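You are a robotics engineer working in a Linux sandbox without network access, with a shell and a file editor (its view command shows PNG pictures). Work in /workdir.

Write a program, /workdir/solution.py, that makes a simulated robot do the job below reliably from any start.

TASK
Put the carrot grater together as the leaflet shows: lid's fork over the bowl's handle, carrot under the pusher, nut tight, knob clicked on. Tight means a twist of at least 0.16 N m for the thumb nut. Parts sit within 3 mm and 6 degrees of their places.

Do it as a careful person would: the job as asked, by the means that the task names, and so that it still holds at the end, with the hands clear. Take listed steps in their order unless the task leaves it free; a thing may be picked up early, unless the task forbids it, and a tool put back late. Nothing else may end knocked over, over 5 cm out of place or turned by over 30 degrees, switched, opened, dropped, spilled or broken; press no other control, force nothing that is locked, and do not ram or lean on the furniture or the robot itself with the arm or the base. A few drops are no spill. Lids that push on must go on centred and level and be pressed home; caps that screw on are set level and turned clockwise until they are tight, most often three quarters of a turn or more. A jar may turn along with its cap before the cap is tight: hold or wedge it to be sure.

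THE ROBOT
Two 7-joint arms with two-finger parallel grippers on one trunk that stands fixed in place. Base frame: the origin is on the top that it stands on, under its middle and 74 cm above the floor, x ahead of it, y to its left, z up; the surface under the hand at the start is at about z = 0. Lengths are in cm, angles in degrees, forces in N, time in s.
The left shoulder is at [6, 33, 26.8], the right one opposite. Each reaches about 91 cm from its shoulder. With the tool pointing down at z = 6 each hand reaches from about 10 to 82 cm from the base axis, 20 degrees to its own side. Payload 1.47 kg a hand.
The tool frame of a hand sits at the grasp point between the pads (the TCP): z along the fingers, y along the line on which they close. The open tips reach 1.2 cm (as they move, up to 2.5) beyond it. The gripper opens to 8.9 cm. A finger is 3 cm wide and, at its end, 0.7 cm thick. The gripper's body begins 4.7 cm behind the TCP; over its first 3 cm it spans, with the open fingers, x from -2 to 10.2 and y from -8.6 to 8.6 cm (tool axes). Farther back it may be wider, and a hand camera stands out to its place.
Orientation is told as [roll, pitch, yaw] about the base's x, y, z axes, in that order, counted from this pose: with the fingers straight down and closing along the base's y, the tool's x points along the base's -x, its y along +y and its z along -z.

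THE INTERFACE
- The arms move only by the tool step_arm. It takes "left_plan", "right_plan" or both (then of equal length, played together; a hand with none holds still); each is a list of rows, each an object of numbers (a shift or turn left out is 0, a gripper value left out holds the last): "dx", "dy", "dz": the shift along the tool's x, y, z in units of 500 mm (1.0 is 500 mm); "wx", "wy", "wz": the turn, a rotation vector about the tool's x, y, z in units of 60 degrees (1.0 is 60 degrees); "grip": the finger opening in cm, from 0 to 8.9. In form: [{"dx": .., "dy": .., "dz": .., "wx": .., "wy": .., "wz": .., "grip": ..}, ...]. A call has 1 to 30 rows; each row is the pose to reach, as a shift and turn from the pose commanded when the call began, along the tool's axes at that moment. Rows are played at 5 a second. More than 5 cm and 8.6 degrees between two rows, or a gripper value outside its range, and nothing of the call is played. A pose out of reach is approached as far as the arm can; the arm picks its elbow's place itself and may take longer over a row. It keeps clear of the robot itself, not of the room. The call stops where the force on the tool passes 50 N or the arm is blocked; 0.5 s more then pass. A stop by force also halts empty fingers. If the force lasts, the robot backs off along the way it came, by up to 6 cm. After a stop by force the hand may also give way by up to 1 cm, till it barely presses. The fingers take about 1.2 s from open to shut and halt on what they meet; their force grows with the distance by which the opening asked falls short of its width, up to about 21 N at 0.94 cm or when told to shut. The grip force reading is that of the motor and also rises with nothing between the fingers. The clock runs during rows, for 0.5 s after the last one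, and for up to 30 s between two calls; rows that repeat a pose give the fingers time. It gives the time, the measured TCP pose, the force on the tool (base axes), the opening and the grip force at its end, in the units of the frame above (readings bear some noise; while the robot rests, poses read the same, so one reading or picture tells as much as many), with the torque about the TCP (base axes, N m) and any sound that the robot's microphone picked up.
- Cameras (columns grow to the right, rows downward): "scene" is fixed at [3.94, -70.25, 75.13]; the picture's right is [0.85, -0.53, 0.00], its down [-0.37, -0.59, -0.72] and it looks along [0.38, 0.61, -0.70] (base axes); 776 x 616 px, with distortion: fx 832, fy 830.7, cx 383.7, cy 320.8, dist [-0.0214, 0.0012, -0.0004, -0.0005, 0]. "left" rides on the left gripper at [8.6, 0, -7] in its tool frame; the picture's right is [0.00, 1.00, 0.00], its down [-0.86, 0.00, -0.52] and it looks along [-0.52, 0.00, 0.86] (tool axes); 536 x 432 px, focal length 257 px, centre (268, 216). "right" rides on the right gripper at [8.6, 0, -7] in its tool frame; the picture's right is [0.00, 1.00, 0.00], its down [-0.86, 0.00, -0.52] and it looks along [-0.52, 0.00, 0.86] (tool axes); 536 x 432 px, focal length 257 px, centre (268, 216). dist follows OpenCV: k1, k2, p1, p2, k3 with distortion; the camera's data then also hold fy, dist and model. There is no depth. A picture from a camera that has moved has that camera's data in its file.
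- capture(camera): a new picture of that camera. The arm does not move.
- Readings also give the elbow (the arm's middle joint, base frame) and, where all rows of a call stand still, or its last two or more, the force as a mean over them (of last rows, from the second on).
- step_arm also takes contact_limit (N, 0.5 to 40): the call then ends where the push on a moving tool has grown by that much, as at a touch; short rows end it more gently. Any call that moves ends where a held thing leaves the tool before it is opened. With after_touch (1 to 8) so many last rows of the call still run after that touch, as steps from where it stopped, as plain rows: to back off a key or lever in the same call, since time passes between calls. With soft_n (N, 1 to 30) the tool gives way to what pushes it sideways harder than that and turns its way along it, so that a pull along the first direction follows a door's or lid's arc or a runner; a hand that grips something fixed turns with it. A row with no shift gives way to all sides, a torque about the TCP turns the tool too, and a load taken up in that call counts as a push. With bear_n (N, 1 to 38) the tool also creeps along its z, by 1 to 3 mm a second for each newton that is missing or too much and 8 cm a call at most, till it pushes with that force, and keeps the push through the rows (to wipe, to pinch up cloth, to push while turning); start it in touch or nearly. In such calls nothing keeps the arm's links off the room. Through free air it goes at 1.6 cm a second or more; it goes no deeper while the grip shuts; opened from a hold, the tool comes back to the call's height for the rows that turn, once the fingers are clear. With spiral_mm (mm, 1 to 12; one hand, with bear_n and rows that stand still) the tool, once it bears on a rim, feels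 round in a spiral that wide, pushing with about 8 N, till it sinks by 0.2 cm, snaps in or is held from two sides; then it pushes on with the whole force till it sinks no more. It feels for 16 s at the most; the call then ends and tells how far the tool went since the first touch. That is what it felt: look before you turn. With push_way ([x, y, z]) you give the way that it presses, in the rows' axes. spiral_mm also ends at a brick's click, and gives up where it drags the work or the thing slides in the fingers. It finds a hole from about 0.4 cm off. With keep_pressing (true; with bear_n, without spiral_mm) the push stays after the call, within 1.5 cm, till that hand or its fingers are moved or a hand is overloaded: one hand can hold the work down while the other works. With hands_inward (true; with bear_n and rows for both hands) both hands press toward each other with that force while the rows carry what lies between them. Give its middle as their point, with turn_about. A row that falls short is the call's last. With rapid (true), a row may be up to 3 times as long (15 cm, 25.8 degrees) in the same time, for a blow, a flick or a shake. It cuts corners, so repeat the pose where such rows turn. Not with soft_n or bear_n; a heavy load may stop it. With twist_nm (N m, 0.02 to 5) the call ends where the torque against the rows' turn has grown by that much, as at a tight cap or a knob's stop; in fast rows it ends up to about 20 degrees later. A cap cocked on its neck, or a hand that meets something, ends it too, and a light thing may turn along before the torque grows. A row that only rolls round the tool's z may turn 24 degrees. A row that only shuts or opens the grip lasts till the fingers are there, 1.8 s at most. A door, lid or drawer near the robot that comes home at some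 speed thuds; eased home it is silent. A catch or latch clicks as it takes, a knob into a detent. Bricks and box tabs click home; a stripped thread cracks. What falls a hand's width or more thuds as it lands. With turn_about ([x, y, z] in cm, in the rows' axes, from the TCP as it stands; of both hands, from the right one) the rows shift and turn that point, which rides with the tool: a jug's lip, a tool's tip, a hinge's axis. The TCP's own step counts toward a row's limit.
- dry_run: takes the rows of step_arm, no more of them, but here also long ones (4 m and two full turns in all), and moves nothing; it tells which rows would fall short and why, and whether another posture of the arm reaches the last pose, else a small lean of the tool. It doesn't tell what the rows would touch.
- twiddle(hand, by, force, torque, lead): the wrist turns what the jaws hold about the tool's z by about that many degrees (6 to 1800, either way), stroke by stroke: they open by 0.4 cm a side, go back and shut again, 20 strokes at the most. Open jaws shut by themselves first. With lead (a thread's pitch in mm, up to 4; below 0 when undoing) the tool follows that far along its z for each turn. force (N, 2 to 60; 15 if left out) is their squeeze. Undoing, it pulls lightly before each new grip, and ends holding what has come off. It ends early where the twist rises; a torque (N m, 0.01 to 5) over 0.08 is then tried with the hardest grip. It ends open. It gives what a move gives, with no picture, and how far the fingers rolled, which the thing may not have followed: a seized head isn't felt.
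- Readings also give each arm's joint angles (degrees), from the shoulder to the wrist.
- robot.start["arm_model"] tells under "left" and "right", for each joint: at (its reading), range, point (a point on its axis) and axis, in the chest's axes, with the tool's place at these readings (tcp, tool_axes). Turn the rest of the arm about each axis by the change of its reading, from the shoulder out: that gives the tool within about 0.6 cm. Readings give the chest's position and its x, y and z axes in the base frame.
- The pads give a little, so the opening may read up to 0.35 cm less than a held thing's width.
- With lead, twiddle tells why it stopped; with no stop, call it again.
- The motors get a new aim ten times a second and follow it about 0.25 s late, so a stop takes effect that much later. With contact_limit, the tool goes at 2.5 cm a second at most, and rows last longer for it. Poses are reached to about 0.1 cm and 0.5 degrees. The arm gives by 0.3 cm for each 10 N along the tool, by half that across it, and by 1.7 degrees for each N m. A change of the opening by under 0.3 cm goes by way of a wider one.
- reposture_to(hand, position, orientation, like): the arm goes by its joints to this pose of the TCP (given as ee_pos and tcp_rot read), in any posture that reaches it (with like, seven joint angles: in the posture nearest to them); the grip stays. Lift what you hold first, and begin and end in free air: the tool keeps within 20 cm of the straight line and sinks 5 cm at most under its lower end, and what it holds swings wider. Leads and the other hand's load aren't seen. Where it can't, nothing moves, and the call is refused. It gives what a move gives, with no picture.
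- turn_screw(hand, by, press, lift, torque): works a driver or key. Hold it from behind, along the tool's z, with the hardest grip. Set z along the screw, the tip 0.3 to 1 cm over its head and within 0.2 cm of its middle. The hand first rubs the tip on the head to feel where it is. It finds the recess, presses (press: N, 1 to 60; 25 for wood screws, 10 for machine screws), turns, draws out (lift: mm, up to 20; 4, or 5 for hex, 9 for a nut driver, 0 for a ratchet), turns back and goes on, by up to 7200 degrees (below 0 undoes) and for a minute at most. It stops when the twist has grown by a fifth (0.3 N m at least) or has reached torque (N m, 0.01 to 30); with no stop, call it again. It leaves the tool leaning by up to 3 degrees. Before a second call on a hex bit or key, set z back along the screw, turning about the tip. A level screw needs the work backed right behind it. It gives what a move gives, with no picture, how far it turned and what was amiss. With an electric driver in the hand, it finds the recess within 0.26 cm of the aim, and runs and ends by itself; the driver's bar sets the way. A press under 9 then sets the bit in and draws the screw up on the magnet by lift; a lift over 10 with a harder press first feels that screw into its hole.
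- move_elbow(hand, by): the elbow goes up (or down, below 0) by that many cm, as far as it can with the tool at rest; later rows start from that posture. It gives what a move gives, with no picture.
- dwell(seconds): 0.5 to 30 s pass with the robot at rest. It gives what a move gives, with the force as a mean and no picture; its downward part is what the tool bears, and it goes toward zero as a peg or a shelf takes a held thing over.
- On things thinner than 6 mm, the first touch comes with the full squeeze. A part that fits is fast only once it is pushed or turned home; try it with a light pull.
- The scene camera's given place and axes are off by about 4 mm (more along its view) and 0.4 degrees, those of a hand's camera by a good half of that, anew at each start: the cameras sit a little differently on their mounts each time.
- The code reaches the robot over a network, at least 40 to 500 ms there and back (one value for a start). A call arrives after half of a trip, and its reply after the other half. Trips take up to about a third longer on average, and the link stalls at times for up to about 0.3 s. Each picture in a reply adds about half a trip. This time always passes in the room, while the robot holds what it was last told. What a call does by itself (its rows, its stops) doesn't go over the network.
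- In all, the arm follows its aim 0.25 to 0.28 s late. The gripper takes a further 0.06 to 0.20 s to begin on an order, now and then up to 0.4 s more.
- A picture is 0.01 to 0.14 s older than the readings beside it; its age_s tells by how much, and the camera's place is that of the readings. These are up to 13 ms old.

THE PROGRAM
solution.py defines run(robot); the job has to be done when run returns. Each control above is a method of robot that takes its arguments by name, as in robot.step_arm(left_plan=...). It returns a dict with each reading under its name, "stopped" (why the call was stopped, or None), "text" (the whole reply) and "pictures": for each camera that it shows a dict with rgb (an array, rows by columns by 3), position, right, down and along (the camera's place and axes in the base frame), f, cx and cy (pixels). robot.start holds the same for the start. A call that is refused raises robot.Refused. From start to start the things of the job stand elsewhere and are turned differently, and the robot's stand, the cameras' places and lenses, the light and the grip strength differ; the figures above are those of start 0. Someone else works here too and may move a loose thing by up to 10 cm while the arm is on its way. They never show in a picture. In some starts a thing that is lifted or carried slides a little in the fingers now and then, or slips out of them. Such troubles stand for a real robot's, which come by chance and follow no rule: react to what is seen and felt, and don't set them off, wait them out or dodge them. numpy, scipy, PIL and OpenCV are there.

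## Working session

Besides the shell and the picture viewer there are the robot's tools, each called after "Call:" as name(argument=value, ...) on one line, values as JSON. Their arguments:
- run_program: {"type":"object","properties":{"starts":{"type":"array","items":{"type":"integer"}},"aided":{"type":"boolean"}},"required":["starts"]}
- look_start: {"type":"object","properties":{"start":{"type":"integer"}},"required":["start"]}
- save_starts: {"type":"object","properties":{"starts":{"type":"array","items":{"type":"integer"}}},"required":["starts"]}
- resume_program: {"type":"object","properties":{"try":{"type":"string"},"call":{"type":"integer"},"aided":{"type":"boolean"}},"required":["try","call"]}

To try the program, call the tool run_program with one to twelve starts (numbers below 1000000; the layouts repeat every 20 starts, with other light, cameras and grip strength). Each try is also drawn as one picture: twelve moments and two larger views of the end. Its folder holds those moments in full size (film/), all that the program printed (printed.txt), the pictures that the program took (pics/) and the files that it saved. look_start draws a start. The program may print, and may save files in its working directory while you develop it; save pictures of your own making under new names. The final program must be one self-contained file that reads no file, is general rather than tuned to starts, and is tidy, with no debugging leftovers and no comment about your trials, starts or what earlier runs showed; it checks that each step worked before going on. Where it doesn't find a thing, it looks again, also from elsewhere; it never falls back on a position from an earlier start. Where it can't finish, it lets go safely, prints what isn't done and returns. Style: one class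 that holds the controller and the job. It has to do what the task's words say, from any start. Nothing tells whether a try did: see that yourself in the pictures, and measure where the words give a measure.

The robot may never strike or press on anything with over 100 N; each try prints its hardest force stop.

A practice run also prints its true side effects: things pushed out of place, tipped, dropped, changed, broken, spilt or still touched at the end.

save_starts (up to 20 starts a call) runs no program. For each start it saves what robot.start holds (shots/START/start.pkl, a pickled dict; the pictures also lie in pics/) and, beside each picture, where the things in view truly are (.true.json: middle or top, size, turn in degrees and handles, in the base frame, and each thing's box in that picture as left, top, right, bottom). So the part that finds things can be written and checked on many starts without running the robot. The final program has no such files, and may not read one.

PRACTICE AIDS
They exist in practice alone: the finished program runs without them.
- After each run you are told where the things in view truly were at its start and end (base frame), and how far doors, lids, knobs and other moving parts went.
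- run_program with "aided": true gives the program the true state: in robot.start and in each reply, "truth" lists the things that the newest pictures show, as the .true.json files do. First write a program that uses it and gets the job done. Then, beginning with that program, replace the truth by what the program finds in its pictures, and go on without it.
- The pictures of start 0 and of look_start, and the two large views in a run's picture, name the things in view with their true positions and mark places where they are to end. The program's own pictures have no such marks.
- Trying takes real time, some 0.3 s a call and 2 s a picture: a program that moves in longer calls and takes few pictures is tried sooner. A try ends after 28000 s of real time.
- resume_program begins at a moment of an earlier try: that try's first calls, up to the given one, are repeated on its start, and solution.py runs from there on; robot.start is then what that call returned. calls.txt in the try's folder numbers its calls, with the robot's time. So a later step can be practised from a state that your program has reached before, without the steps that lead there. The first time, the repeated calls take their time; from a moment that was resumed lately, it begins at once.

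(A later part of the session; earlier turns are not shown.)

Call:
run_program(starts=[20,21,23,24,25,26,27,28,32,34,36,39], aided=true)

```text
start 20: the program ran to its end; ended at 779 s after 238 calls; force stops 0; side effects: none; picture: runs/033_start20/film.png
truly, at the start (base frame, cm): drive spindle middle [52.2, 33.5, 8.7], turned 103.0 degrees; grating disc middle [41.7, -26.9, 1.8], turned -39.0 degrees; grater lid middle [25.4, 27.6, 3.7], turned 84.0 degrees; carrot piece middle [17.2, -26.6, 1.3], turned 88.0 degrees; food pusher middle [24.1, 3.8, 3.2], turned -155.0 degrees; crank arm middle [22.9, -9.0, 2.3], turned 55.0 degrees; thumb nut middle [50.5, -2.7, 1.7], turned 158.0 degrees; crank knob middle [25.2, -30.8, 1.5], turned 59.0 degrees; grater bowl middle [39.2, 1.6, 4.3], turned -90.0 degrees; grater board middle [37.2, 3.0, 1.9], turned -90.0 degrees; leaflet middle [64.2, 3.0, 13.3], turned -90.0 degrees
truly, at the end (base frame, cm): drive spindle middle [39.2, 3.0, 9.5], turned 43.0 degrees; grating disc middle [39.2, 3.0, 6.6], turned -47.0 degrees; grater lid middle [39.2, 2.3, 9.1], turned -90.0 degrees; carrot piece middle [17.2, -26.6, 1.3], turned 88.0 degrees; food pusher middle [24.1, 3.8, 3.2], turned -155.0 degrees; crank arm middle [22.9, -9.0, 2.3], turned 55.0 degrees; thumb nut middle [50.5, -2.7, 1.7], turned 158.0 degrees; crank knob middle [25.2, -30.8, 1.5], turned 59.0 degrees
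441s Trouble: the carrot is not where it was.
492s Trouble: the carrot is not where it was.
543s Trouble: the carrot is not where it was.
590s Trouble: the carrot is not where it was.
640s Trouble: the carrot is not where it was.
686s Trouble: the carrot is not where it was.
730s Trouble: the carrot is not where it was.
772s Trouble: the carrot is not where it was.
779s Not done: put the carrot in, put the pusher in, put the crank in, put the nut in, tighten the nut, put the knob in, point the crank along the handle.
touches {'spindle': 1, 'disc': 1, 'lid': 1} real 1426

start 21: the program ran to its end; ended at 620 s after 295 calls; force stops 0; side effects: none; picture: runs/033_start21/film.png
truly, at the start (base frame, cm): drive spindle middle [51.2, 11.0, 8.7], turned 2.0 degrees; grating disc middle [36.5, -30.0, 1.5], turned 78.0 degrees; grater lid middle [38.5, 33.3, 3.7], turned -26.0 degrees; carrot piece middle [23.0, -5.3, 2.9], turned 38.0 degrees; food pusher middle [55.4, 35.5, 2.2], turned -99.0 degrees; crank arm middle [23.3, -13.1, 2.3], turned -100.0 degrees; thumb nut middle [17.2, -22.7, 0.7], turned -166.0 degrees; crank knob middle [28.3, -6.0, 2.5], turned -113.0 degrees; leaflet middle [64.9, 1.8, 13.3], turned -90.0 degrees; grater bowl middle [39.2, 1.6, 4.3], turned -90.0 degrees; grater board middle [37.2, 3.0, 1.9], turned -90.0 degrees
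truly, at the end (base frame, cm): drive spindle middle [39.2, 3.0, 9.5], turned -63.0 degrees; grating disc middle [36.5, -30.0, 1.5], turned 78.0 degrees; grater lid middle [38.5, 33.3, 3.7], turned -26.0 degrees; food pusher middle [55.4, 35.5, 2.2], turned -99.0 degrees; crank arm middle [23.3, -13.1, 2.3], turned -100.0 degrees; thumb nut middle [17.2, -22.7, 0.7], turned -166.0 degrees
614s Trouble: the disc is nowhere to be seen.
620s Not done: put the disc in, put the lid in, put the carrot in, put the pusher in, put the crank in, put the nut in, tighten the nut, put the knob in, point the crank along the handle.
touches {'spindle': 1} real 1034

start 23: the program ran to its end; ended at 1231 s after 519 calls; force stops 0; side effects: none; picture: runs/033_start23/film.png
truly, at the start (base frame, cm): drive spindle middle [51.4, 31.1, 7.7], turned -13.0 degrees; grating disc middle [44.2, -30.2, 1.8], turned -18.0 degrees; grater lid middle [29.2, 21.6, 3.7], turned -107.0 degrees; carrot piece middle [17.4, -30.2, 1.3], turned 100.0 degrees; food pusher middle [55.6, 24.6, 2.2], turned -179.0 degrees; crank arm middle [15.3, -12.0, 1.3], turned -23.0 degrees; thumb nut middle [33.8, -17.8, 1.7], turned 154.0 degrees; crank knob middle [24.4, -35.3, 1.5], turned -168.0 degrees; grater bowl middle [39.2, -3.4, 4.3], turned -90.0 degrees; grater board middle [37.2, -2.0, 1.9], turned -90.0 degrees; leaflet middle [64.2, -2.0, 13.3], turned -90.0 degrees
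truly, at the end (base frame, cm): drive spindle middle [39.2, -2.0, 9.5], turned -96.0 degrees; grating disc middle [39.2, -2.0, 6.6], turned -4.0 degrees; grater lid middle [39.2, -2.6, 9.1], turned -90.0 degrees; food pusher middle [39.1, 2.7, 12.1], turned 127.0 degrees; crank arm middle [39.2, -4.7, 15.9], turned -90.0 degrees; thumb nut middle [39.2, -2.0, 16.7], turned 31.0 degrees; crank knob middle [39.2, -7.8, 17.2], turned -38.0 degrees
338s Trouble: row 1 steps farther than a row can; nothing moved.
360s Trouble: the disc slipped out of the fingers.
1230s The grater is put together.
touches {'spindle': 1, 'disc': 19, 'lid': 1, 'carrot': 1, 'crank': 1, 'nut': 1, 'knob': 1} real 2166

start 24: the program ran to its end; ended at 1011 s after 421 calls; force stops 0; side effects: none; picture: runs/033_start24/film.png
truly, at the start (base frame, cm): drive spindle middle [41.4, 28.9, 8.7], turned -134.0 degrees; grating disc middle [29.6, -28.4, 1.7], turned -28.0 degrees; grater lid middle [26.3, 28.4, 3.7], turned -166.0 degrees; carrot piece middle [13.5, 5.8, 1.9], turned 43.0 degrees; food pusher middle [42.6, 21.8, 3.2], turned 60.0 degrees; crank arm middle [22.6, 0.8, 2.3], turned 73.0 degrees; thumb nut middle [12.2, -6.4, 0.7], turned -95.0 degrees; crank knob middle [28.5, 1.0, 2.5], turned 86.0 degrees; leaflet middle [64.2, 3.0, 13.3], turned -90.0 degrees; grater bowl middle [39.2, 1.6, 4.3], turned -90.0 degrees; grater board middle [37.2, 3.0, 1.9], turned -90.0 degrees
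truly, at the end (base frame, cm): drive spindle middle [39.2, 2.9, 9.5], turned -95.0 degrees; grating disc middle [39.2, 2.9, 6.6], turned 176.0 degrees; grater lid middle [39.1, 2.3, 9.1], turned -89.0 degrees; food pusher middle [39.0, 7.5, 12.1], turned 45.0 degrees; crank arm middle [39.2, 0.2, 15.9], turned -89.0 degrees; thumb nut middle [39.1, 2.9, 16.7], turned 72.0 degrees; crank knob middle [39.2, -2.9, 17.2], turned 34.0 degrees
231s Trouble: the disc is not where it was.
1011s The grater is put together.
touches {'spindle': 1, 'disc': 2, 'lid': 1, 'crank': 1, 'nut': 1, 'knob': 1} real 1949

start 25: the program ran to its end; ended at 1787 s after 881 calls; force stops 0; side effects: none; picture: runs/033_start25/film.png
truly, at the start (base frame, cm): drive spindle middle [44.3, 13.6, 8.7], turned 88.0 degrees; grating disc middle [49.6, -47.9, 1.8], turned 85.0 degrees; grater lid middle [26.6, 3.6, 3.7], turned -19.0 degrees; carrot piece middle [28.6, -52.3, 1.9], turned 65.0 degrees; food pusher middle [46.9, -3.8, 3.2], turned -153.0 degrees; crank arm middle [14.4, -25.1, 1.3], turned -46.0 degrees; thumb nut middle [27.4, -20.6, 1.7], turned -11.0 degrees; crank knob middle [18.3, -41.6, 1.5], turned 110.0 degrees; grater bowl middle [39.2, -18.4, 4.3], turned -90.0 degrees; grater board middle [37.2, -17.0, 1.9], turned -90.0 degrees; leaflet middle [64.2, -17.0, 13.3], turned -90.0 degrees
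truly, at the end (base frame, cm): drive spindle middle [39.1, -15.9, 9.5], turned -6.0 degrees; grating disc middle [39.1, -15.9, 6.6], turned 88.0 degrees; grater lid middle [39.1, -16.6, 9.1], turned -89.0 degrees; carrot piece middle [38.8, -11.3, 8.0], turned 124.0 degrees; food pusher middle [39.0, -11.3, 12.1], turned -139.0 degrees; crank arm middle [39.1, -18.7, 15.9], turned -90.0 degrees; thumb nut middle [39.1, -15.9, 16.7], turned 68.0 degrees; crank knob middle [39.1, -21.7, 17.2], turned 64.0 degrees
622s Trouble: the crank did not go in.
799s Trouble: the crank did not go in.
972s Trouble: the crank did not go in.
1162s Trouble: the crank did not go in.
1347s Trouble: the nut is not where it was.
1391s Trouble: the hand did not settle over the nut.
1405s Trouble: the nut is not where it was.
1787s The grater is put together.
touches {'spindle': 1, 'disc': 1, 'lid': 1, 'crank': 86, 'nut': 1, 'knob': 1} real 3341

start 26: the program ran to its end; ended at 1002 s after 414 calls; force stops 0; side effects: none; picture: runs/033_start26/film.png
truly, at the start (base frame, cm): drive spindle middle [52.1, 22.5, 8.7], turned -18.0 degrees; grating disc middle [44.7, -29.5, 1.8], turned -70.0 degrees; grater lid middle [26.8, 15.7, 3.7], turned 22.0 degrees; carrot piece middle [24.4, -35.1, 2.9], turned -162.0 degrees; food pusher middle [47.1, 8.6, 3.2], turned -38.0 degrees; crank arm middle [11.7, -21.9, 1.3], turned -149.0 degrees; thumb nut middle [32.1, -24.2, 1.7], turned 71.0 degrees; crank knob middle [19.5, -7.3, 1.1], turned 80.0 degrees; grater bowl middle [39.2, -8.4, 4.3], turned -90.0 degrees; leaflet middle [64.2, -7.0, 13.3], turned -90.0 degrees; grater board middle [37.2, -7.0, 1.9], turned -90.0 degrees
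truly, at the end (base frame, cm): drive spindle middle [39.3, -7.1, 9.5], turned -97.0 degrees; grating disc middle [39.3, -7.1, 6.6], turned -93.0 degrees; grater lid middle [39.3, -7.7, 9.1], turned -90.0 degrees; carrot piece middle [39.1, -2.4, 8.0], turned -57.0 degrees; food pusher middle [39.3, -2.4, 12.1], turned -59.0 degrees; crank arm middle [39.2, -9.8, 15.9], turned -91.0 degrees; thumb nut middle [39.3, -7.1, 16.7], turned -17.0 degrees; crank knob middle [39.1, -12.9, 17.2], turned -58.0 degrees
1002s The grater is put together.
touches {'spindle': 2, 'disc': 5, 'lid': 1, 'pusher': 1, 'crank': 2, 'nut': 1, 'knob': 1} real 1903

start 27: the program ran to its end; ended at 1263 s after 547 calls; force stops 0; side effects: none; picture: runs/033_start27/film.png
truly, at the start (base frame, cm): drive spindle middle [51.6, 26.8, 1.3], turned -126.0 degrees; grating disc middle [30.3, -49.1, 1.6], turned 85.0 degrees; grater lid middle [31.2, 11.8, 3.7], turned -82.0 degrees; carrot piece middle [18.2, -37.7, 1.3], turned -85.0 degrees; food pusher middle [46.3, -4.5, 3.2], turned 90.0 degrees; crank arm middle [17.2, -28.9, 1.3], turned -82.0 degrees; thumb nut middle [23.9, -23.5, 1.7], turned 24.0 degrees; crank knob middle [19.5, -45.1, 1.5], turned -49.0 degrees; grater bowl middle [39.2, -18.4, 4.3], turned -90.0 degrees; grater board middle [37.2, -17.0, 1.9], turned -90.0 degrees; leaflet middle [64.6, -18.2, 13.3], turned -89.0 degrees
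truly, at the end (base frame, cm): drive spindle middle [39.2, -16.7, 9.5], turned -5.0 degrees; grating disc middle [39.2, -16.7, 6.6], turned 177.0 degrees; grater lid middle [39.2, -17.4, 9.1], turned -90.0 degrees; carrot piece middle [39.0, -12.1, 8.0], turned 99.0 degrees; food pusher middle [39.2, -12.1, 12.1], turned 131.0 degrees; crank arm middle [39.2, -19.5, 15.9], turned -90.0 degrees; thumb nut middle [39.2, -16.7, 16.7], turned -113.0 degrees; crank knob middle [39.2, -22.5, 17.2], turned 3.0 degrees
truly, parts that move: door lever turns from 0 (shut) to 40 (open) degrees: -0 at the start, -0 to -0 on the way, -0 at the end
752s Trouble: the crank did not go in.
1263s The grater is put together.
touches {'spindle': 1, 'disc': 1, 'lid': 1, 'carrot': 1, 'pusher': 1, 'crank': 27, 'nut': 2, 'knob': 1} real 2327

start 28: the program ran to its end; ended at 1098 s after 456 calls; force stops 0; side effects: none; picture: runs/033_start28/film.png
truly, at the start (base frame, cm): drive spindle middle [50.4, 34.5, 7.7], turned 172.0 degrees; grating disc middle [39.2, -36.7, 0.8], turned 129.0 degrees; grater lid middle [30.7, 35.7, 3.5], turned 116.0 degrees; food pusher middle [31.4, 17.2, 3.2], turned 122.0 degrees; crank arm middle [13.0, -24.7, 1.3], turned 100.0 degrees; thumb nut middle [46.7, -14.0, 1.7], turned 6.0 degrees; leaflet middle [59.6, 7.8, 13.3], turned -89.0 degrees; grater bowl middle [34.2, 1.6, 4.3], turned -90.0 degrees; grater board middle [32.2, 3.0, 1.9], turned -90.0 degrees; leaflet middle [58.6, -6.0, 81.3], turned -90.0 degrees
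truly, at the end (base frame, cm): drive spindle middle [34.2, 3.0, 9.5], turned 174.0 degrees; grating disc middle [34.2, 3.0, 6.6], turned 173.0 degrees; grater lid middle [34.2, 2.3, 9.1], turned -90.0 degrees; food pusher middle [34.1, 7.6, 12.1], turned 125.0 degrees; crank arm middle [34.2, 0.2, 15.9], turned -90.0 degrees; thumb nut middle [34.2, 3.0, 16.7], turned -109.0 degrees; crank knob middle [34.1, -2.8, 17.2], turned -13.0 degrees
1098s The grater is put together.
touches {'spindle': 2, 'disc': 8, 'lid': 1, 'pusher': 1, 'crank': 2, 'nut': 1, 'knob': 1} real 2107

start 32: the program ran to its end; ended at 384 s after 136 calls; force stops 0; side effects: none; picture: runs/033_start32/film.png
truly, at the start (base frame, cm): drive spindle middle [23.6, 6.1, 8.7], turned -100.0 degrees; grating disc middle [31.8, -37.9, 1.3], turned 23.0 degrees; grater lid middle [28.8, 26.2, 3.7], turned -128.0 degrees; carrot piece middle [51.4, -11.3, 2.9], turned -73.0 degrees; food pusher middle [24.7, -0.4, 3.2], turned 61.0 degrees; crank arm middle [12.9, -22.8, 1.3], turned -45.0 degrees; thumb nut middle [28.3, -19.9, 1.7], turned -91.0 degrees; crank knob middle [24.1, -25.0, 2.5], turned -129.0 degrees; grater bowl middle [39.2, -3.4, 4.3], turned -90.0 degrees; grater board middle [37.2, -2.0, 1.9], turned -90.0 degrees; leaflet middle [64.8, -3.3, 13.3], turned -91.0 degrees
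truly, at the end (base frame, cm): drive spindle middle [34.1, -7.1, 8.0], turned -113.0 degrees; grating disc middle [31.8, -37.9, 1.3], turned 23.0 degrees; grater lid middle [28.8, 26.2, 3.7], turned -128.0 degrees; carrot piece middle [51.4, -11.3, 2.9], turned -73.0 degrees; food pusher middle [24.7, -0.4, 3.2], turned 61.0 degrees; crank arm middle [12.9, -22.8, 1.3], turned -45.0 degrees; thumb nut middle [28.3, -19.9, 1.7], turned -91.0 degrees; crank knob middle [24.1, -25.0, 2.5], turned -129.0 degrees
188s Trouble: the spindle slipped out of the fingers.
377s Trouble: the spindle is nowhere to be seen.
384s Not done: put the spindle in, put the disc in, put the lid in, put the carrot in, put the pusher in, put the crank in, put the nut in, tighten the nut, put the knob in, point the crank along the handle.
touches {} real 713

start 34: the program ran to its end; ended at 1395 s after 539 calls; force stops 0; side effects: none; picture: runs/033_start34/film.png
truly, at the start (base frame, cm): drive spindle middle [55.6, 38.3, 7.7], turned 167.0 degrees; grating disc middle [42.0, -25.8, 1.5], turned 48.0 degrees; grater lid middle [28.2, 34.0, 3.7], turned 132.0 degrees; carrot piece middle [17.4, 2.7, 1.3], turned 93.0 degrees; food pusher middle [47.6, 21.4, 3.2], turned 104.0 degrees; crank arm middle [24.1, -12.7, 2.3], turned -17.0 degrees; thumb nut middle [27.9, -19.5, 1.7], turned 106.0 degrees; crank knob middle [17.6, -7.3, 1.5], turned 149.0 degrees; grater bowl middle [39.2, 6.6, 4.3], turned -90.0 degrees; grater board middle [37.2, 8.0, 1.9], turned -90.0 degrees; leaflet middle [64.9, 8.4, 13.3], turned -90.0 degrees
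truly, at the end (base frame, cm): drive spindle middle [39.2, 8.0, 9.5], turned 174.0 degrees; grating disc middle [39.3, 8.0, 6.6], turned 173.0 degrees; grater lid middle [39.3, 7.3, 9.1], turned -90.0 degrees; food pusher middle [39.2, 12.6, 12.1], turned 87.0 degrees; crank arm middle [39.2, 5.2, 15.9], turned -90.0 degrees; thumb nut middle [39.2, 8.0, 16.7], turned -2.0 degrees; crank knob middle [39.2, 2.2, 17.2], turned 126.0 degrees
278s Trouble: the bowl is not where it was.
362s Trouble: the disc slipped out of the fingers.
415s Trouble: the disc is not where it was.
518s Trouble: the bowl is not where it was.
592s Trouble: the disc is not where it was.
1395s The grater is put together.
touches {'spindle': 1, 'disc': 10, 'lid': 1, 'pusher': 1, 'crank': 1, 'nut': 1, 'knob': 1} real 2351

start 36: the program ran to its end; ended at 1550 s after 719 calls; force stops 0; side effects: none; picture: runs/033_start36/film.png
truly, at the start (base frame, cm): drive spindle middle [35.7, 41.5, 1.3], turned -140.0 degrees; grating disc middle [40.8, -21.7, 1.8], turned 89.0 degrees; grater lid middle [30.1, 16.3, 3.7], turned 3.0 degrees; carrot piece middle [20.2, -31.3, 2.9], turned 116.0 degrees; food pusher middle [53.0, 24.9, 2.2], turned -80.0 degrees; crank arm middle [36.7, -39.8, 1.3], turned -108.0 degrees; thumb nut middle [26.4, -29.7, 1.7], turned -67.0 degrees; crank knob middle [24.1, -36.3, 1.5], turned -77.0 degrees; leaflet middle [59.2, -2.0, 13.3], turned -90.0 degrees; grater bowl middle [34.2, -3.4, 4.3], turned -90.0 degrees; grater board middle [32.2, -2.0, 1.9], turned -90.0 degrees
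truly, at the end (base frame, cm): drive spindle middle [34.2, -2.0, 9.5], turned -5.0 degrees; grating disc middle [34.2, -2.0, 6.6], turned -91.0 degrees; grater lid middle [34.2, -2.7, 9.1], turned -90.0 degrees; food pusher middle [34.2, 2.6, 12.1], turned 145.0 degrees; crank arm middle [34.3, -4.8, 15.9], turned -89.0 degrees; thumb nut middle [34.2, -2.0, 16.7], turned 165.0 degrees; crank knob middle [34.3, -7.8, 17.2], turned 130.0 degrees
700s Trouble: the crank slipped out of the fingers.
728s Trouble: the crank slipped out of the fingers.
1127s Trouble: the knob slipped out of the fingers.
1189s Trouble: the knob is not where it was.
1334s Trouble: the knob did not go in.
1419s Trouble: the knob slipped out of the fingers.
1550s The grater is put together.
touches {'spindle': 1, 'disc': 4, 'lid': 1, 'pusher': 1, 'crank': 2, 'nut': 2, 'knob': 21} real 2792

start 39: the program ran to its end; ended at 554 s after 88 calls; force stops 0; side effects: none; picture: runs/033_start39/film.png
truly, at the start (base frame, cm): drive spindle middle [64.7, 24.0, 1.3], turned 48.0 degrees; grating disc middle [38.9, -38.7, 1.7], turned 104.0 degrees; grater lid middle [35.8, 12.2, 3.7], turned -91.0 degrees; carrot piece middle [21.6, -35.4, 2.9], turned 20.0 degrees; food pusher middle [45.8, 27.9, 1.7], turned -143.0 degrees; crank arm middle [27.4, -12.8, 2.3], turned -93.0 degrees; thumb nut middle [23.1, -10.9, 1.7], turned 87.0 degrees; crank knob middle [19.5, -17.0, 1.5], turned -88.0 degrees; grater bowl middle [39.2, -8.4, 4.3], turned -90.0 degrees; grater board middle [37.2, -7.0, 1.9], turned -90.0 degrees; leaflet middle [64.3, -1.6, 13.3], turned -90.0 degrees
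truly, at the end (base frame, cm): drive spindle middle [64.7, 24.0, 1.3], turned 48.0 degrees; grating disc middle [38.9, -38.7, 1.7], turned 104.0 degrees; grater lid middle [35.8, 12.2, 3.7], turned -91.0 degrees; carrot piece middle [21.6, -35.4, 2.9], turned 20.0 degrees; food pusher middle [45.8, 27.9, 1.7], turned -143.0 degrees; crank arm middle [27.4, -12.8, 2.3], turned -93.0 degrees; thumb nut middle [23.1, -10.9, 1.7], turned 87.0 degrees; crank knob middle [19.5, -17.0, 1.5], turned -88.0 degrees
158s Trouble: no grasp takes the spindle to its place.
241s Trouble: no grasp takes the spindle to its place.
289s Trouble: no grasp takes the spindle to its place.
342s Trouble: no grasp takes the spindle to its place.
390s Trouble: no grasp takes the spindle to its place.
444s Trouble: no grasp takes the spindle to its place.
498s Trouble: no grasp takes the spindle to its place.
554s Trouble: no grasp takes the spindle to its place.
554s Not done: put the spindle in, put the disc in, put the lid in, put the carrot in, put the pusher in, put the crank in, put the nut in, tighten the nut, put the knob in, point the crank along the handle.
touches {} real 1332
```

```bash
cd /workdir; ls; ls runs | tail -20; wc -l src/*.py solution.py; cat src/f_job.py
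```

```text
__pycache__
dev
pics
runs
shots
solution.py
src
start0
029_start18
029_start19
030_start1
030_start15
030_start4
030_start5
031_start5
032_start19
033_start20
033_start21
033_start23
033_start24
033_start25
033_start26
033_start27
033_start28
033_start32
033_start34
033_start36
033_start39
   230 src/a_geometry.py
   146 src/b_models.py
   323 src/c_vision.py
   125 src/d_planning.py
    87 src/e_grasps.py
   658 src/f_job.py
  1655 solution.py
  3224 total

# ---------------------------------------------------------------- the job

STEPS = ('spindle', 'disc', 'lid', 'carrot', 'pusher', 'crank', 'nut', 'knob')
LOOKOUTS = {  # the spot on the table, and the heading and tilt of the hand
    'right': (((42, -5), 20, -31), ((18, -10), 30, -10), ((45, -35), 0, -31), ((20, -42), -20, 0)),
    'left': (((48, 35), 0, -31), ((50, 8), -40, -31), ((22, 8), -30, -10), ((22, 35), 0, 0))}
PARKED = {hand: from_polar(hand, (32, 50 * np.sign(base[1]), 32, 0, 0, 0)) for hand, base in BASES.items()}

# A part that keeps catching is tried with these shifts (toward the camera, aside) and turns.
TRIAL_SHIFTS = ((0, 0), (0, 0), (.08, 0), (-.08, 0), (.16, 0), (-.16, 0), (0, .1), (0, -.1),
                (.25, 0), (-.25, 0), (.1, .15), (-.1, -.15), (.1, -.15), (-.1, .15))
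TRIAL_TURNS = (0, 0, 0, 3.5, -3.5, 0, 7, -7, 3.5, -3.5, 11, -11, 16, -16, 24, -24, 32, -32, 40, -40)

TIGHT = .16
THREAD = .55


class GraterJob:
    """Drives the robot and does the job. A step that fails raises RuntimeError and is tried again."""

    def __init__(self, robot):
        self.robot, self.readings = robot, robot.start
        self.aim = {hand: self.tool(hand) for hand in BASES}
        self.mount = dict.fromkeys(BASES, CAMERA)
        self.tint = {}
        self.parked = set()
        self.ground = [(TOP, pose((40, 0, 2), (0, 0, -90)))]
        self.room = list(FIXTURES)
        self.places = {}            # the pose of each part that is known and not in a hand
        self.clues = {}             # where a lost part last was
        self.built = ['bowl']
        self.touched = False        # whether the grater was worked on since it was last looked over
        self.load = None            # the part in a hand
        self.grasp = None           # the latest plan
        self.spoilt = []            # plans that went wrong

    # ------------------------------------------------------------ what is known

    def tool(self, hand):
        turn = Rotation.from_euler('xyz', self.readings[hand + '_tcp_rot'], degrees=True)
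        return pose(self.readings[hand + '_ee_pos'], turn.as_rotvec(degrees=True)) @ attitude(180)

    def opening(self, hand):
        return self.readings[hand + '_grip_width']

    def carries(self, hand):
        return self.load is not None and self.load.hand == hand

    def things(self, names):
        return [(PARTS[name].form, self.places[name]) for name in names if name in self.places]

    def scene(self, without=None):
        return self.ground + self.room + self.things(name for name in self.places if name != without)

    def seat(self, name, height=0, mate=None):
        """A part's place, or one `height` over it, as set by the part that it meets."""
        mate = mate or PARTS[name].catches[-1][1]
        return self.places[mate] @ inverse(PARTS[mate].seat) @ PARTS[name].seat @ pose(height * UP)

    def base(self):
        """The part that best shows where the grater stands."""
        return 'lid' if 'lid' in self.built else 'bowl'

    def shift(self, names, motion):
        self.places.update({name: motion @ self.places[name] for name in names if name in self.places})

    def lose(self, name, place):
        self.places.pop(name, None)
        self.clues[name] = place[:3, 3] * (1, 1, 0)

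    # ------------------------------------------------------------ moving

    def play(self, hand, poses, **options):
        """Moves a hand through the poses. Tells whether it got to the last one."""
        poses = list(poses) + [poses[-1]]
        self.parked.discard(hand)
        for first in range(0, len(poses), 30):
            chunk, start = poses[first:first + 30], self.aim[hand]
            self.readings = self.robot.step_arm(**{hand + '_plan': rows(start, chunk)}, **options)
            tool = self.tool(hand)
            aim = nearest([start] + chunk, tool) if self.readings['stopped'] else chunk[-1]
            error = change(aim, tool)
            short = length(error[:3]) > .8 or length(error[3:]) > 3
            self.aim[hand] = tool if short else nudged(aim, *(.15 * error).reshape(2, 3))
            self.check_load()
            if short or self.readings['stopped']:
                return False
        return True

    def check_load(self):
        load = self.load
        if load:
            load.clicked |= 'snap' in self.readings['text']
            if self.opening(load.hand) < load.pinch.width - .55:
                self.load = None
                self.lose(load.name, self.tool(load.hand) @ load.grip)
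                self.rise(load.hand)
                raise RuntimeError(f'the {load.name} slipped out of the fingers')

    def move(self, hand, goal, step, **options):
        return self.play(hand, line(self.aim[hand], goal, step), **options)

    def lift(self, hand, height):
        self.move(hand, raised(self.aim[hand], height), .8 if self.carries(hand) else 2)

    def rise(self, hand, room=1):
        """Opens an empty hand a little and takes it straight up, clear of the grater."""
        self.set_grip(hand, min(self.opening(hand) + room, WIDE))
        self.lift(hand, max(22 - self.aim[hand][2, 3], 5))

    def set_grip(self, hand, opening):
        if abs(opening - self.opening(hand)) > .3:
            self.readings = self.robot.step_arm(**{hand + '_plan': [{'grip': float(opening)}]})

    def empty_way(self, hand, goal, opening, step):
        lowest = 21 if length((goal - self.aim[hand])[:3, 3]) > 5 else 0
        return route(hand, self.aim[hand], goal, hand_balls(opening), self.scene(), step, lowest)

    def loaded_way(self, load, start, goal, step):
        balls = np.r_[hand_balls(load.pinch.width), load_balls(load.kind.form, load.grip)]
        return route(load.hand, start, goal, balls, self.scene(load.name), step, 0)

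    def travel(self, hand, goal, alone=True):
        """Takes a hand to a pose by a clear way. A load is carried low and slowly."""
        if alone:
            self.make_room(hand)
        for _ in range(3):
            if self.carries(hand):
                poses = self.loaded_way(self.load, self.aim[hand], goal, 1)
            else:
                poses = self.empty_way(hand, goal, self.opening(hand), 3)
            arrived = poses and self.play(hand, poses)
            if not arrived or self.readings[hand + '_elbow'][2] < 48:
                self.readings = self.robot.move_elbow(hand=hand, by=20)
            if arrived:
                return
        raise RuntimeError(f'the {hand} hand found no way')

    def reaches(self, hand, *legs):
        """Whether the arm can follow some ways, one after the other."""
        poses = [place for leg in legs for place in leg]
        plan = rows(self.aim[hand], poses[::-(len(poses) // 31 + 1)][::-1])
        with suppress(self.robot.Refused):
            return all(legs) and f'{hand} hand would fall short' not in self.robot.dry_run(**{hand + '_plan': plan})
        return False

    def park(self, hand):
        if hand not in self.parked:
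            self.travel(hand, PARKED[hand], alone=False)
            self.readings = self.robot.move_elbow(hand=hand, by=20)
            self.parked.add(hand)

    def make_room(self, hand):
        self.park('left' if hand == 'right' else 'right')

    def unwind(self, hand):
        """Rolls the wrist away from the nearer end of its range."""
        roll = self.readings[hand + '_joint angles'][6] * self.robot.start['arm_model'][hand]['axis'][6][2]
        self.move(hand, nudged(self.aim[hand], turn=(0, 0, -roll / 3)), 3)

    # ------------------------------------------------------------ looking

    def snapshot(self, hand):
        picture, tool = self.robot.capture(camera=hand)['pictures'][hand], self.tool(hand)
        return Record(hand=hand, rgb=np.float32(picture['rgb']), tool=tool, opening=self.opening(hand),
                      focal=picture['f'], centre=np.array([picture['cx'], picture['cy']]) - .5)

    def snapshots(self, hand, tools):
        """Pictures from those of the poses that an empty hand can get to."""
        shots = []
        for tool in tools:
            if np.isfinite(strain(hand, tool)) and clearance(hand, tool, hand_balls(WIDE), self.scene()) > 1:
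                with suppress(RuntimeError):
                    self.travel(hand, tool)
                    self.set_grip(hand, WIDE)
                    shots.append(self.snapshot(hand))
        return shots

    def views(self, shots, scene):
        """Snapshots made ready for fitting, with the things that could hide something in them."""
        return [staged(tinted(altered(shot, eye=shot.tool @ self.mount[shot.hand], scene=[], depth=np.inf,
                                      known=NOTHING), self.tint[shot.hand]),
                       [(fingers(shot.opening), shot.tool)] + scene) for shot in shots]

    def lookouts(self, hand, turn=0):
        return [viewpoint((*spot, 0), 37, heading + turn, tilt) for spot, heading, tilt in LOOKOUTS[hand]]

    def survey(self):
        """Finds the bowl, the room about it and the loose parts, and calibrates both cameras."""
        self.unwind('left')
        self.park('left')
        self.unwind('right')
        self.places, shots = {}, []
        for hand in LOOKOUTS:
            own = self.snapshots(hand, self.lookouts(hand))
            if not own:
                raise RuntimeError(f'the {hand} hand could not look round')
            self.tint[hand] = table_tint(own)
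            if not ('bowl' in self.places or self.locate('bowl', self.views(own, self.scene())) or self.search('bowl')):
                raise RuntimeError('the bowl was not found')
            self.calibrate(hand, own)
            shots += own
        self.furnish(shots)
        views = self.views(shots, self.scene())
        for name in ('lid', 'disc', 'spindle', 'crank', 'pusher', 'carrot', 'knob', 'nut'):
            if self.locate(name, views):
                views = [staged(view, self.things([name])) for view in views]
        for name in STEPS:
            if name not in self.places:
                self.search(name)

    def calibrate(self, hand, shots):
        """Finds how a camera sits on its hand, from views of the bowl from all round."""
        bowl = self.places['bowl']
        rim = apply(bowl, 4.8 * UP)
        tools = [viewpoint(rim, 18, bearing(rim - BASES[hand]) + roll, tilt)
                 for roll, tilt in ((-100, -10), (-30, -31), (30, 10), (100, -10))]
        shots = shots + self.snapshots(hand, [raised(tool, 20 - tool[2, 3]) for tool in tools])
        result = fit(PARTS['bowl'].form, upright(raised(bowl, 1 - bowl[2, 3])), self.views(shots, []),
                     (1, 1, .02, .001, .001, 5), 14, play=.3)
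        if result.support < .5:
            raise RuntimeError(f'the {hand} camera could not be calibrated')
        self.mount[hand], self.places['bowl'] = self.mount[hand] @ result.remount, result.pose
        self.ground = [(TOP, result.pose), (BOARD, result.pose)]

    def furnish(self, shots):
        """Adds what stands behind the board to the room."""
        board = self.ground[-1][1]
        views = best_views(LEAFLET, board @ LEAFLET_PLACE, self.views(shots, []), 3)
        leaflet = best(fit(LEAFLET, board @ pose((aside, 0, 0)) @ LEAFLET_PLACE, views, (1, 2, .3, .1, .5, 2), 14)
                       for aside in range(-8, 9, 2))
        self.room = FIXTURES + [(PEG, board), (WALL, board), (LEAFLET_BULK, leaflet.pose)]

    def locate(self, name, views):
        result = find(PARTS[name], views)
        if result is None or result.score < .7:
            return False
        self.places[name] = result.pose
        return True

    def search(self, name):
        """Looks for a part, first where it last was and then from all over the table."""
        stations = [(hand, tool) for turn in (0, 40, -40) for hand in self.tint for tool in self.lookouts(hand, turn)]
        if name in self.clues:
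            spot = self.clues[name]
            hand = min(BASES, key=lambda hand: length(spot - BASES[hand]) + 15 * (hand in self.parked))
            stations = [(hand, viewpoint(spot, 34, bearing(spot - BASES[hand]) + roll, tilt))
                        for roll, tilt in ((0, -15), (70, -15), (-70, -15))] + stations
        return any(self.locate(name, self.views(self.snapshots(hand, [tool]), self.scene())) for hand, tool in stations)

    def spot(self, name, hand, least):
        """Looks at a loose part from where the hand is. It is lost unless the fit scores at `least` so much."""
        result = settle(PARTS[name], self.places[name], self.views([self.snapshot(hand)], self.scene(name)))
        if result.score < least:
            self.lose(name, self.places[name])
            raise RuntimeError(f'the {name} is not where it was')
        self.places[name] = result.pose

    def refit(self, name, shots, hiding=()):
        """Fits a built-in part again. Tells whether the pictures leave no doubt that it is there."""
        kind, place = PARTS[name], self.places[name]
        views = self.views(shots, self.things(set(self.places) - {name}) + list(hiding))
        result = fit(kind.form, place, views, PLAY[name])
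        if len(shots) > 1:
            guesses = twins(kind, place, views) if name == 'spindle' else [place]
            result = best([result] + [fit(kind.form, guess, views, PLAY[name], 14) for guess in guesses])
        if result.support > .4 and result.expected > 20:
            motion = upright(result.pose) @ inverse(upright(place))
            self.shift(self.built if name == self.base() else (), raised(motion, -motion[2, 3]))
            self.places[name] = result.pose
        return result.support > .35 or result.expected < 60

    def watch_load(self, mate=None):
        """Looks how the load sits in the fingers, and where the part is that it has to meet."""
        load, shot = self.load, self.snapshot(self.load.hand)
        result = fit_held(load.kind.form, load.pinch, load.grip, self.views([shot], self.things(self.built)))
        if result.support < .25:
            raise RuntimeError(f'the {load.name} does not look right in the fingers')
        load.grip = result.pose
        if mate and not self.refit(mate, [shot], [(load.kind.form, shot.tool @ load.grip)]):
            raise RuntimeError(f'the {mate} is not where it was')

    def look_over(self):
        """Looks at the grater from several sides and fits its parts again. Returns the snapshots."""
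        hand = min(BASES, key=lambda hand: hand in self.parked)
        for _ in range(2):
< truncated lines 325-393 >
...ool) < 3 for old in self.spoilt)
            return apart(self.aim[hand], tool) / 150 + .5 * repeats

        def stops(grip, goal):
            if rests:
                return [raised(goal, height) @ inverse(grip) for height in (4, 0)]
            return self.stops(name, grip, goal)

        def fits(hand, balls, grip, goal):
            return clearance(hand, stops(grip, goal), balls, scene) > .1

        kind, scene = PARTS[name], self.scene(name)
        for grasp in grasps(kind.form, pinch, start, rests or self.goals(name), self.ground,
                            scene[len(self.ground):], reluctance, fits):
            yield altered(grasp, name=name, kind=kind, stops=stops(grasp.grip, grasp.goal), detour=bool(rests))

    def detours(self, name):
        """Grasps that take a part to a free place, from where it is easy to put in."""
        kind, start, others = PARTS[name], self.places[name], self.scene(name)[len(self.ground):]
        for places in islice(free_places(kind, start, self.ground, others), 3):
            onward = [(grasp.cost, place) for place in places
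                      for grasp in islice(self.options(name, place, kind.pinches[0]), 1)]
            rests = [place for cost, place in onward if cost < min(cost for cost, _ in onward) + .3]
            options = [self.options(name, start, pinch, rests) for pinch in kind.pinches if rests]
            yield from islice(merge(*options, key=lambda grasp: grasp.cost), 8)

    def plan(self, name):
        """Chooses the easiest grasp that takes a part to its seat, if need be by a detour."""
        first, later = tee(islice(self.options(name, self.places[name], PARTS[name].pinches[0]), 25))
        for grasp in chain(takewhile(lambda grasp: grasp.cost < 3, first), self.detours(name), later):
            hand, stops = grasp.hand, grasp.stops
            self.make_room(hand)
            if self.reaches(hand, self.empty_way(hand, grasp.hover, grasp.opening, 30), [grasp.tool],
                            self.loaded_way(grasp, grasp.hover, stops[0], 30), stops[-2:]):
                self.grasp = grasp
                return grasp
        self.lose(name, self.places[name])
        raise RuntimeError(f'no grasp takes the {name} to its place')

    def approach(self, name):
        """Brings the open fingers over a part, and plans the grasp anew from what the hand sees there."""
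        grasp = self.plan(name)
        for _ in range(4):
            hand = grasp.hand
            self.set_grip(hand, grasp.opening)
            self.travel(hand, grasp.hover)
            self.spot(name, hand, .7)
            grasp = self.plan(name)
            if grasp.hand == hand and apart(self.aim[hand], grasp.hover) < 3:
                self.set_grip(hand, grasp.opening)
                self.move(hand, grasp.hover, 1.5)
                return grasp
        raise RuntimeError(f'the hand did not settle over the {name}')

    def pick(self, name):
        if name not in self.places and not self.search(name):
            raise LookupError(f'the {name} is nowhere to be seen')
        grasp = self.approach(name)
        hand, pinch = grasp.hand, grasp.pinch
        try:
            if not self.move(hand, grasp.tool, .45, contact_limit=5):
                raise RuntimeError(f'the fingers met something on the way to the {name}')
            self.spot(name, hand, .55)
            grip = inverse(self.tool(hand)) @ self.places[name]
            if length((pad_frame(pinch, grip) - pad_frame(pinch, grasp.grip))[:3, 3]) > .55:
                raise RuntimeError(f'the {name} is not well between the fingers')
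            self.set_grip(hand, 0)
            if abs(self.opening(hand) - pinch.width) > .4:
                raise RuntimeError(f'the fingers did not close on the {name}')
        except RuntimeError:
            self.set_grip(hand, grasp.opening)
            self.move(hand, grasp.hover, 1.5)
            raise
        del self.places[name]
        back = grasp.stops[-1] if grasp.detour else grasp.tool
        self.load = altered(grasp, grip=squeezed(pinch, grip), back=back, rest=back @ grip, clicked=False)
        self.move(hand, grasp.hover, .6)
        self.watch_load()

    # ------------------------------------------------------------ putting a part in

    def load_offset(self):
        """Where the load is from its seat."""
        return (self.tool(self.load.hand) @ self.load.grip - self.seat(self.load.name))[:3, 3]

    def load_goal(self, height):
        """The load's pose at a height over its seat, turned so that the hand is about as planned."""
        load = self.load
        mate = next((mate for catch, mate in load.kind.catches if catch < height + .45), None)
        turn = yaw(load.stops[0] @ load.grip)
        if load.kind.key:
            turn += wrapped(yaw(self.places[load.kind.key[0]]) - turn, load.kind.key[1])
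        return pose(self.seat(load.name, height, mate)[:3, 3], (0, 0, turn))

    def lower(self, height, end, misses, keyed):
        """Lowers the load from a height till it touches something. After misses it feels about."""
        load = self.load
        heading = spin(yaw(self.aim[load.hand] @ attitude(0)))
        shift = heading[:3, :2] @ TRIAL_SHIFTS[misses % len(TRIAL_SHIFTS)]
        turn = keyed * TRIAL_TURNS[misses] * (.3 if load.name == 'lid' else 1)
        tools = [nudged(self.load_goal(level), shift, turn * UP) @ inverse(load.grip)
                 for level in descent(height, end, [catch for catch, _ in load.kind.catches])]
        stops = self.stops(load.name, load.grip, self.load_goal(0))
        if clearance(load.hand, stops, hand_balls(self.opening(load.hand)), self.scene()) < -.3:
            raise RuntimeError(f'the {load.name} has shifted too far in the fingers')
        self.move(load.hand, tools[0], .5, contact_limit=6)
        self.play(load.hand, tools, contact_limit=4 if load.name == 'pusher' else 2.5)

    def insert(self):
        """Takes the load onto its seat. Where it catches, it is lifted, looked at and tried again."""
        load, self.touched = self.load, True
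        catches, offset = load.kind.catches, self.load_offset()
        catch, height, misses = catches[0], min(offset[2], catches[0][0] + 1.5), 0
        if length(offset[:2]) > .6:
            height = catch[0] + 1.5
            self.travel(load.hand, self.load_goal(height) @ inverse(load.grip))
        for _ in TRIAL_TURNS:
            self.watch_load(catch[1])
            end = self.drop(load.name, load.grip)
            self.lower(height, end if end > .1 else -.25, misses, bool(load.kind.key) and catch == catches[-1])
            height = self.load_offset()[2]
            if height < end + (.9 if load.name == 'knob' else .3):
                return
            met = min(catches, key=lambda other: abs(other[0] - height))
            catch, height, misses = met, height + .45, misses + 1 if met == catch else 1
            self.lift(load.hand, .45)
        raise RuntimeError(f'the {load.name} did not go in')

    def press_home(self):
        """Pushes the knob down till it clicks."""
        load = self.load
        for limit in (3, 3, 2):
            if not load.clicked:
                depth = max(self.load_offset()[2], 0) + .3
                self.move(load.hand, raised(self.aim[load.hand], -depth), .06, contact_limit=limit)
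        if not load.clicked and self.load_offset()[2] > .15:
            raise RuntimeError('the knob did not click on')

    def let_go(self):
        """Leaves the load where it is. One that belongs to the crank is first swung over the handle."""
        load, self.load = self.load, None
        self.places[load.name] = self.tool(load.hand) @ load.grip
        if load.name in ('crank', 'knob') and length((self.places[load.name] - self.seat(load.name))[:3, 3]) < .6:
            self.swing_crank(load.hand, [load.name])
        self.rise(load.hand)

    def set_down(self):
        """Takes the load clear of the grater and sets it down, if it can at its place of rest."""
        load, offset = self.load, self.load_offset()
        if length(offset[:2]) < 1.5:
            self.lift(load.hand, max(load.kind.catches[0][0] + 1.5 - offset[2], 0))
        tool = load.rest @ inverse(load.grip)
        if clearance(load.hand, tool, hand_balls(load.opening), self.scene()) < 0:
            tool = load.back
        with suppress(RuntimeError):
            self.travel(load.hand, raised(tool, 4))
        if self.load:
            depth = -ground_under(load.kind, self.aim[load.hand] @ load.grip, self.ground).max()
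            self.play(load.hand, [raised(self.aim[load.hand], height - depth) for height in descent(depth, -1.2, [0])],
                      contact_limit=2.5)
            self.let_go()

    def install(self, name):
        """Puts a part in its place, after setting right what an earlier attempt has left."""
        if self.load:
            self.set_down()
        if not (self.touched and self.sits(name)):
            self.pick(name)
            if self.load.detour:
                self.set_down()
                self.pick(name)
            if self.load.detour:
                raise RuntimeError(f'the {name} is still hard to reach')
            self.insert()
            if name == 'knob':
                self.press_home()
            self.let_go()
            if not self.sits(name):
                raise RuntimeError(f'the {name} does not sit in its place')
        self.built.append(name)

    # ------------------------------------------------------------ the crank and the nut

    def crank_error(self):
        return wrapped(yaw(self.places['crank']) - yaw(self.places['bowl']))

    def swing_crank(self, hand, riders=()):
        """Takes the crank round, with the hand that is on it, till it points along the bowl's handle."""
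        error = self.crank_error()
        motions = [about(self.places['crank'][:3, 3], -angle * UP)
                   for angle in np.linspace(0, error, int(abs(error) / 3) + 2)]
        self.play(hand, [motion @ self.aim[hand] for motion in motions], contact_limit=6)
        self.shift({'spindle', 'disc', 'crank', *riders}, motions[-1])

    def cage(self, width):
        """Sets the right hand's fingers loosely about the crank's end, which is so wide, and swings it."""
        crank, opening = upright(self.places['crank']), width + 1.4
        self.make_room('right')
        self.set_grip('right', opening)
        for tilt in (60, 52, 68):
            tool = crank @ pose((5.3, 0, .5)) @ attitude(0, tilt) @ pose(-2.2 * UP)
            outside = nudged(tool, 4 * crank[:3, 0])
            if self.reaches('right', self.empty_way('right', outside, opening, 30), [tool]):
                self.travel('right', outside)
                if self.move('right', tool, .4, contact_limit=4):
                    self.set_grip('right', width + .4)
                    self.swing_crank('right', ['knob'] if 'knob' in self.built else [])
                    return
                self.move('right', outside, 1)
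        raise RuntimeError('the crank could not be held')

    def uncage(self):
        self.set_grip('right', self.opening('right') + 1)
        self.move('right', nudged(self.aim['right'], 4 * self.places['crank'][:3, 0]), 1)

    def screw(self):
        """Turns the nut down with the left hand, a few lobes to a stroke, till it holds against the twist."""
        def turned(angle):
            return nudged(start, -angle / 3000 * UP, -angle * UP)

        axis = self.seat('nut')[:3, 3]
        heading = min(yaw(self.places['bowl']) + 180, bearing(axis - BASES['left']) + 140)
        start = pose(axis + (fingertip(2.5) - .1) * UP) @ attitude(heading)
        self.set_grip('left', 4)
        self.travel('left', raised(start, 4), alone=False)
        if not self.move('left', start, .4, contact_limit=5):
            raise RuntimeError('the fingers did not get round the nut')
        idle, twists = [], []
        for _ in range(26):
            idle.append(self.readings['left_torque'][2])
            self.set_grip('left', 0)
            if abs(self.opening('left') - 2.5) > .4:
                raise RuntimeError('the fingers did not close on the nut')
            for angle in (0, 45, 90):
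                self.play('left', [turned(angle + step) for step in (5, 15, 30, 45)])
                twists.append(self.readings['left_torque'][2] - np.mean(idle))
                if twists[-1] > TIGHT + .07 or sum(twist > TIGHT + .02 for twist in twists) > 3:
                    return
            self.set_grip('left', 3.6)
            self.play('left', [turned(angle) for angle in (130, *range(120, -1, -15))])
        raise RuntimeError('the nut did not get tight')

    def tighten(self):
        """Screws the nut down while the right hand keeps the crank from turning."""
        if self.touched:
            self.look_over()
        self.touched = True
        self.cage(1.34)
        try:
            self.screw()
        finally:
            self.rise('left', 1.5)
            self.park('left')
            self.uncage()
        if self.height_over_seat('nut', self.look_over(), (0, -THREAD)) > -THREAD / 2:
            raise RuntimeError('the nut is not down on the crank')
        self.touched = False

    def point_crank(self):
        """Makes sure that the crank ends over the handle."""
        if abs(self.crank_error()) > 3:
            try:
                self.cage(2.36)
                self.uncage()
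            finally:
                self.look_over()
            if abs(self.crank_error()) > 3:
                raise RuntimeError('the crank does not point along the handle')

    # ------------------------------------------------------------ the whole job

    def withdraw(self):
        if self.load:
            self.set_down()
        for hand in BASES:
            self.park(hand)

    def persist(self, action, attempts):
        """Tries an action till it works. Tells whether it did."""
        for _ in range(attempts):
            try:
                action()
                return True
            except (RuntimeError, self.robot.Refused) as trouble:
                print(f'Trouble: {trouble}.')
                self.spoilt += [self.grasp] if self.grasp else []
            except LookupError as loss:
                print(f'Trouble: {loss}.')
                break
        return False

    def run(self):
        steps = [(f'put the {name} in', partial(self.install, name), 8) for name in STEPS]
        steps = [('find the parts', self.survey, 3), *steps[:-1], ('tighten the nut', self.tighten, 3),
                 steps[-1], ('point the crank along the handle', self.point_crank, 3)]
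        while steps and self.persist(*steps[0][1:]):
            del steps[0]
        undone = [task for task, _, _ in steps] + ([] if self.persist(self.withdraw, 3) else ['take the hands away'])
        print('Not done: ' + ', '.join(undone) + '.' if undone else 'The grater is put together.')


def run(robot):
    GraterJob(robot).run()
```

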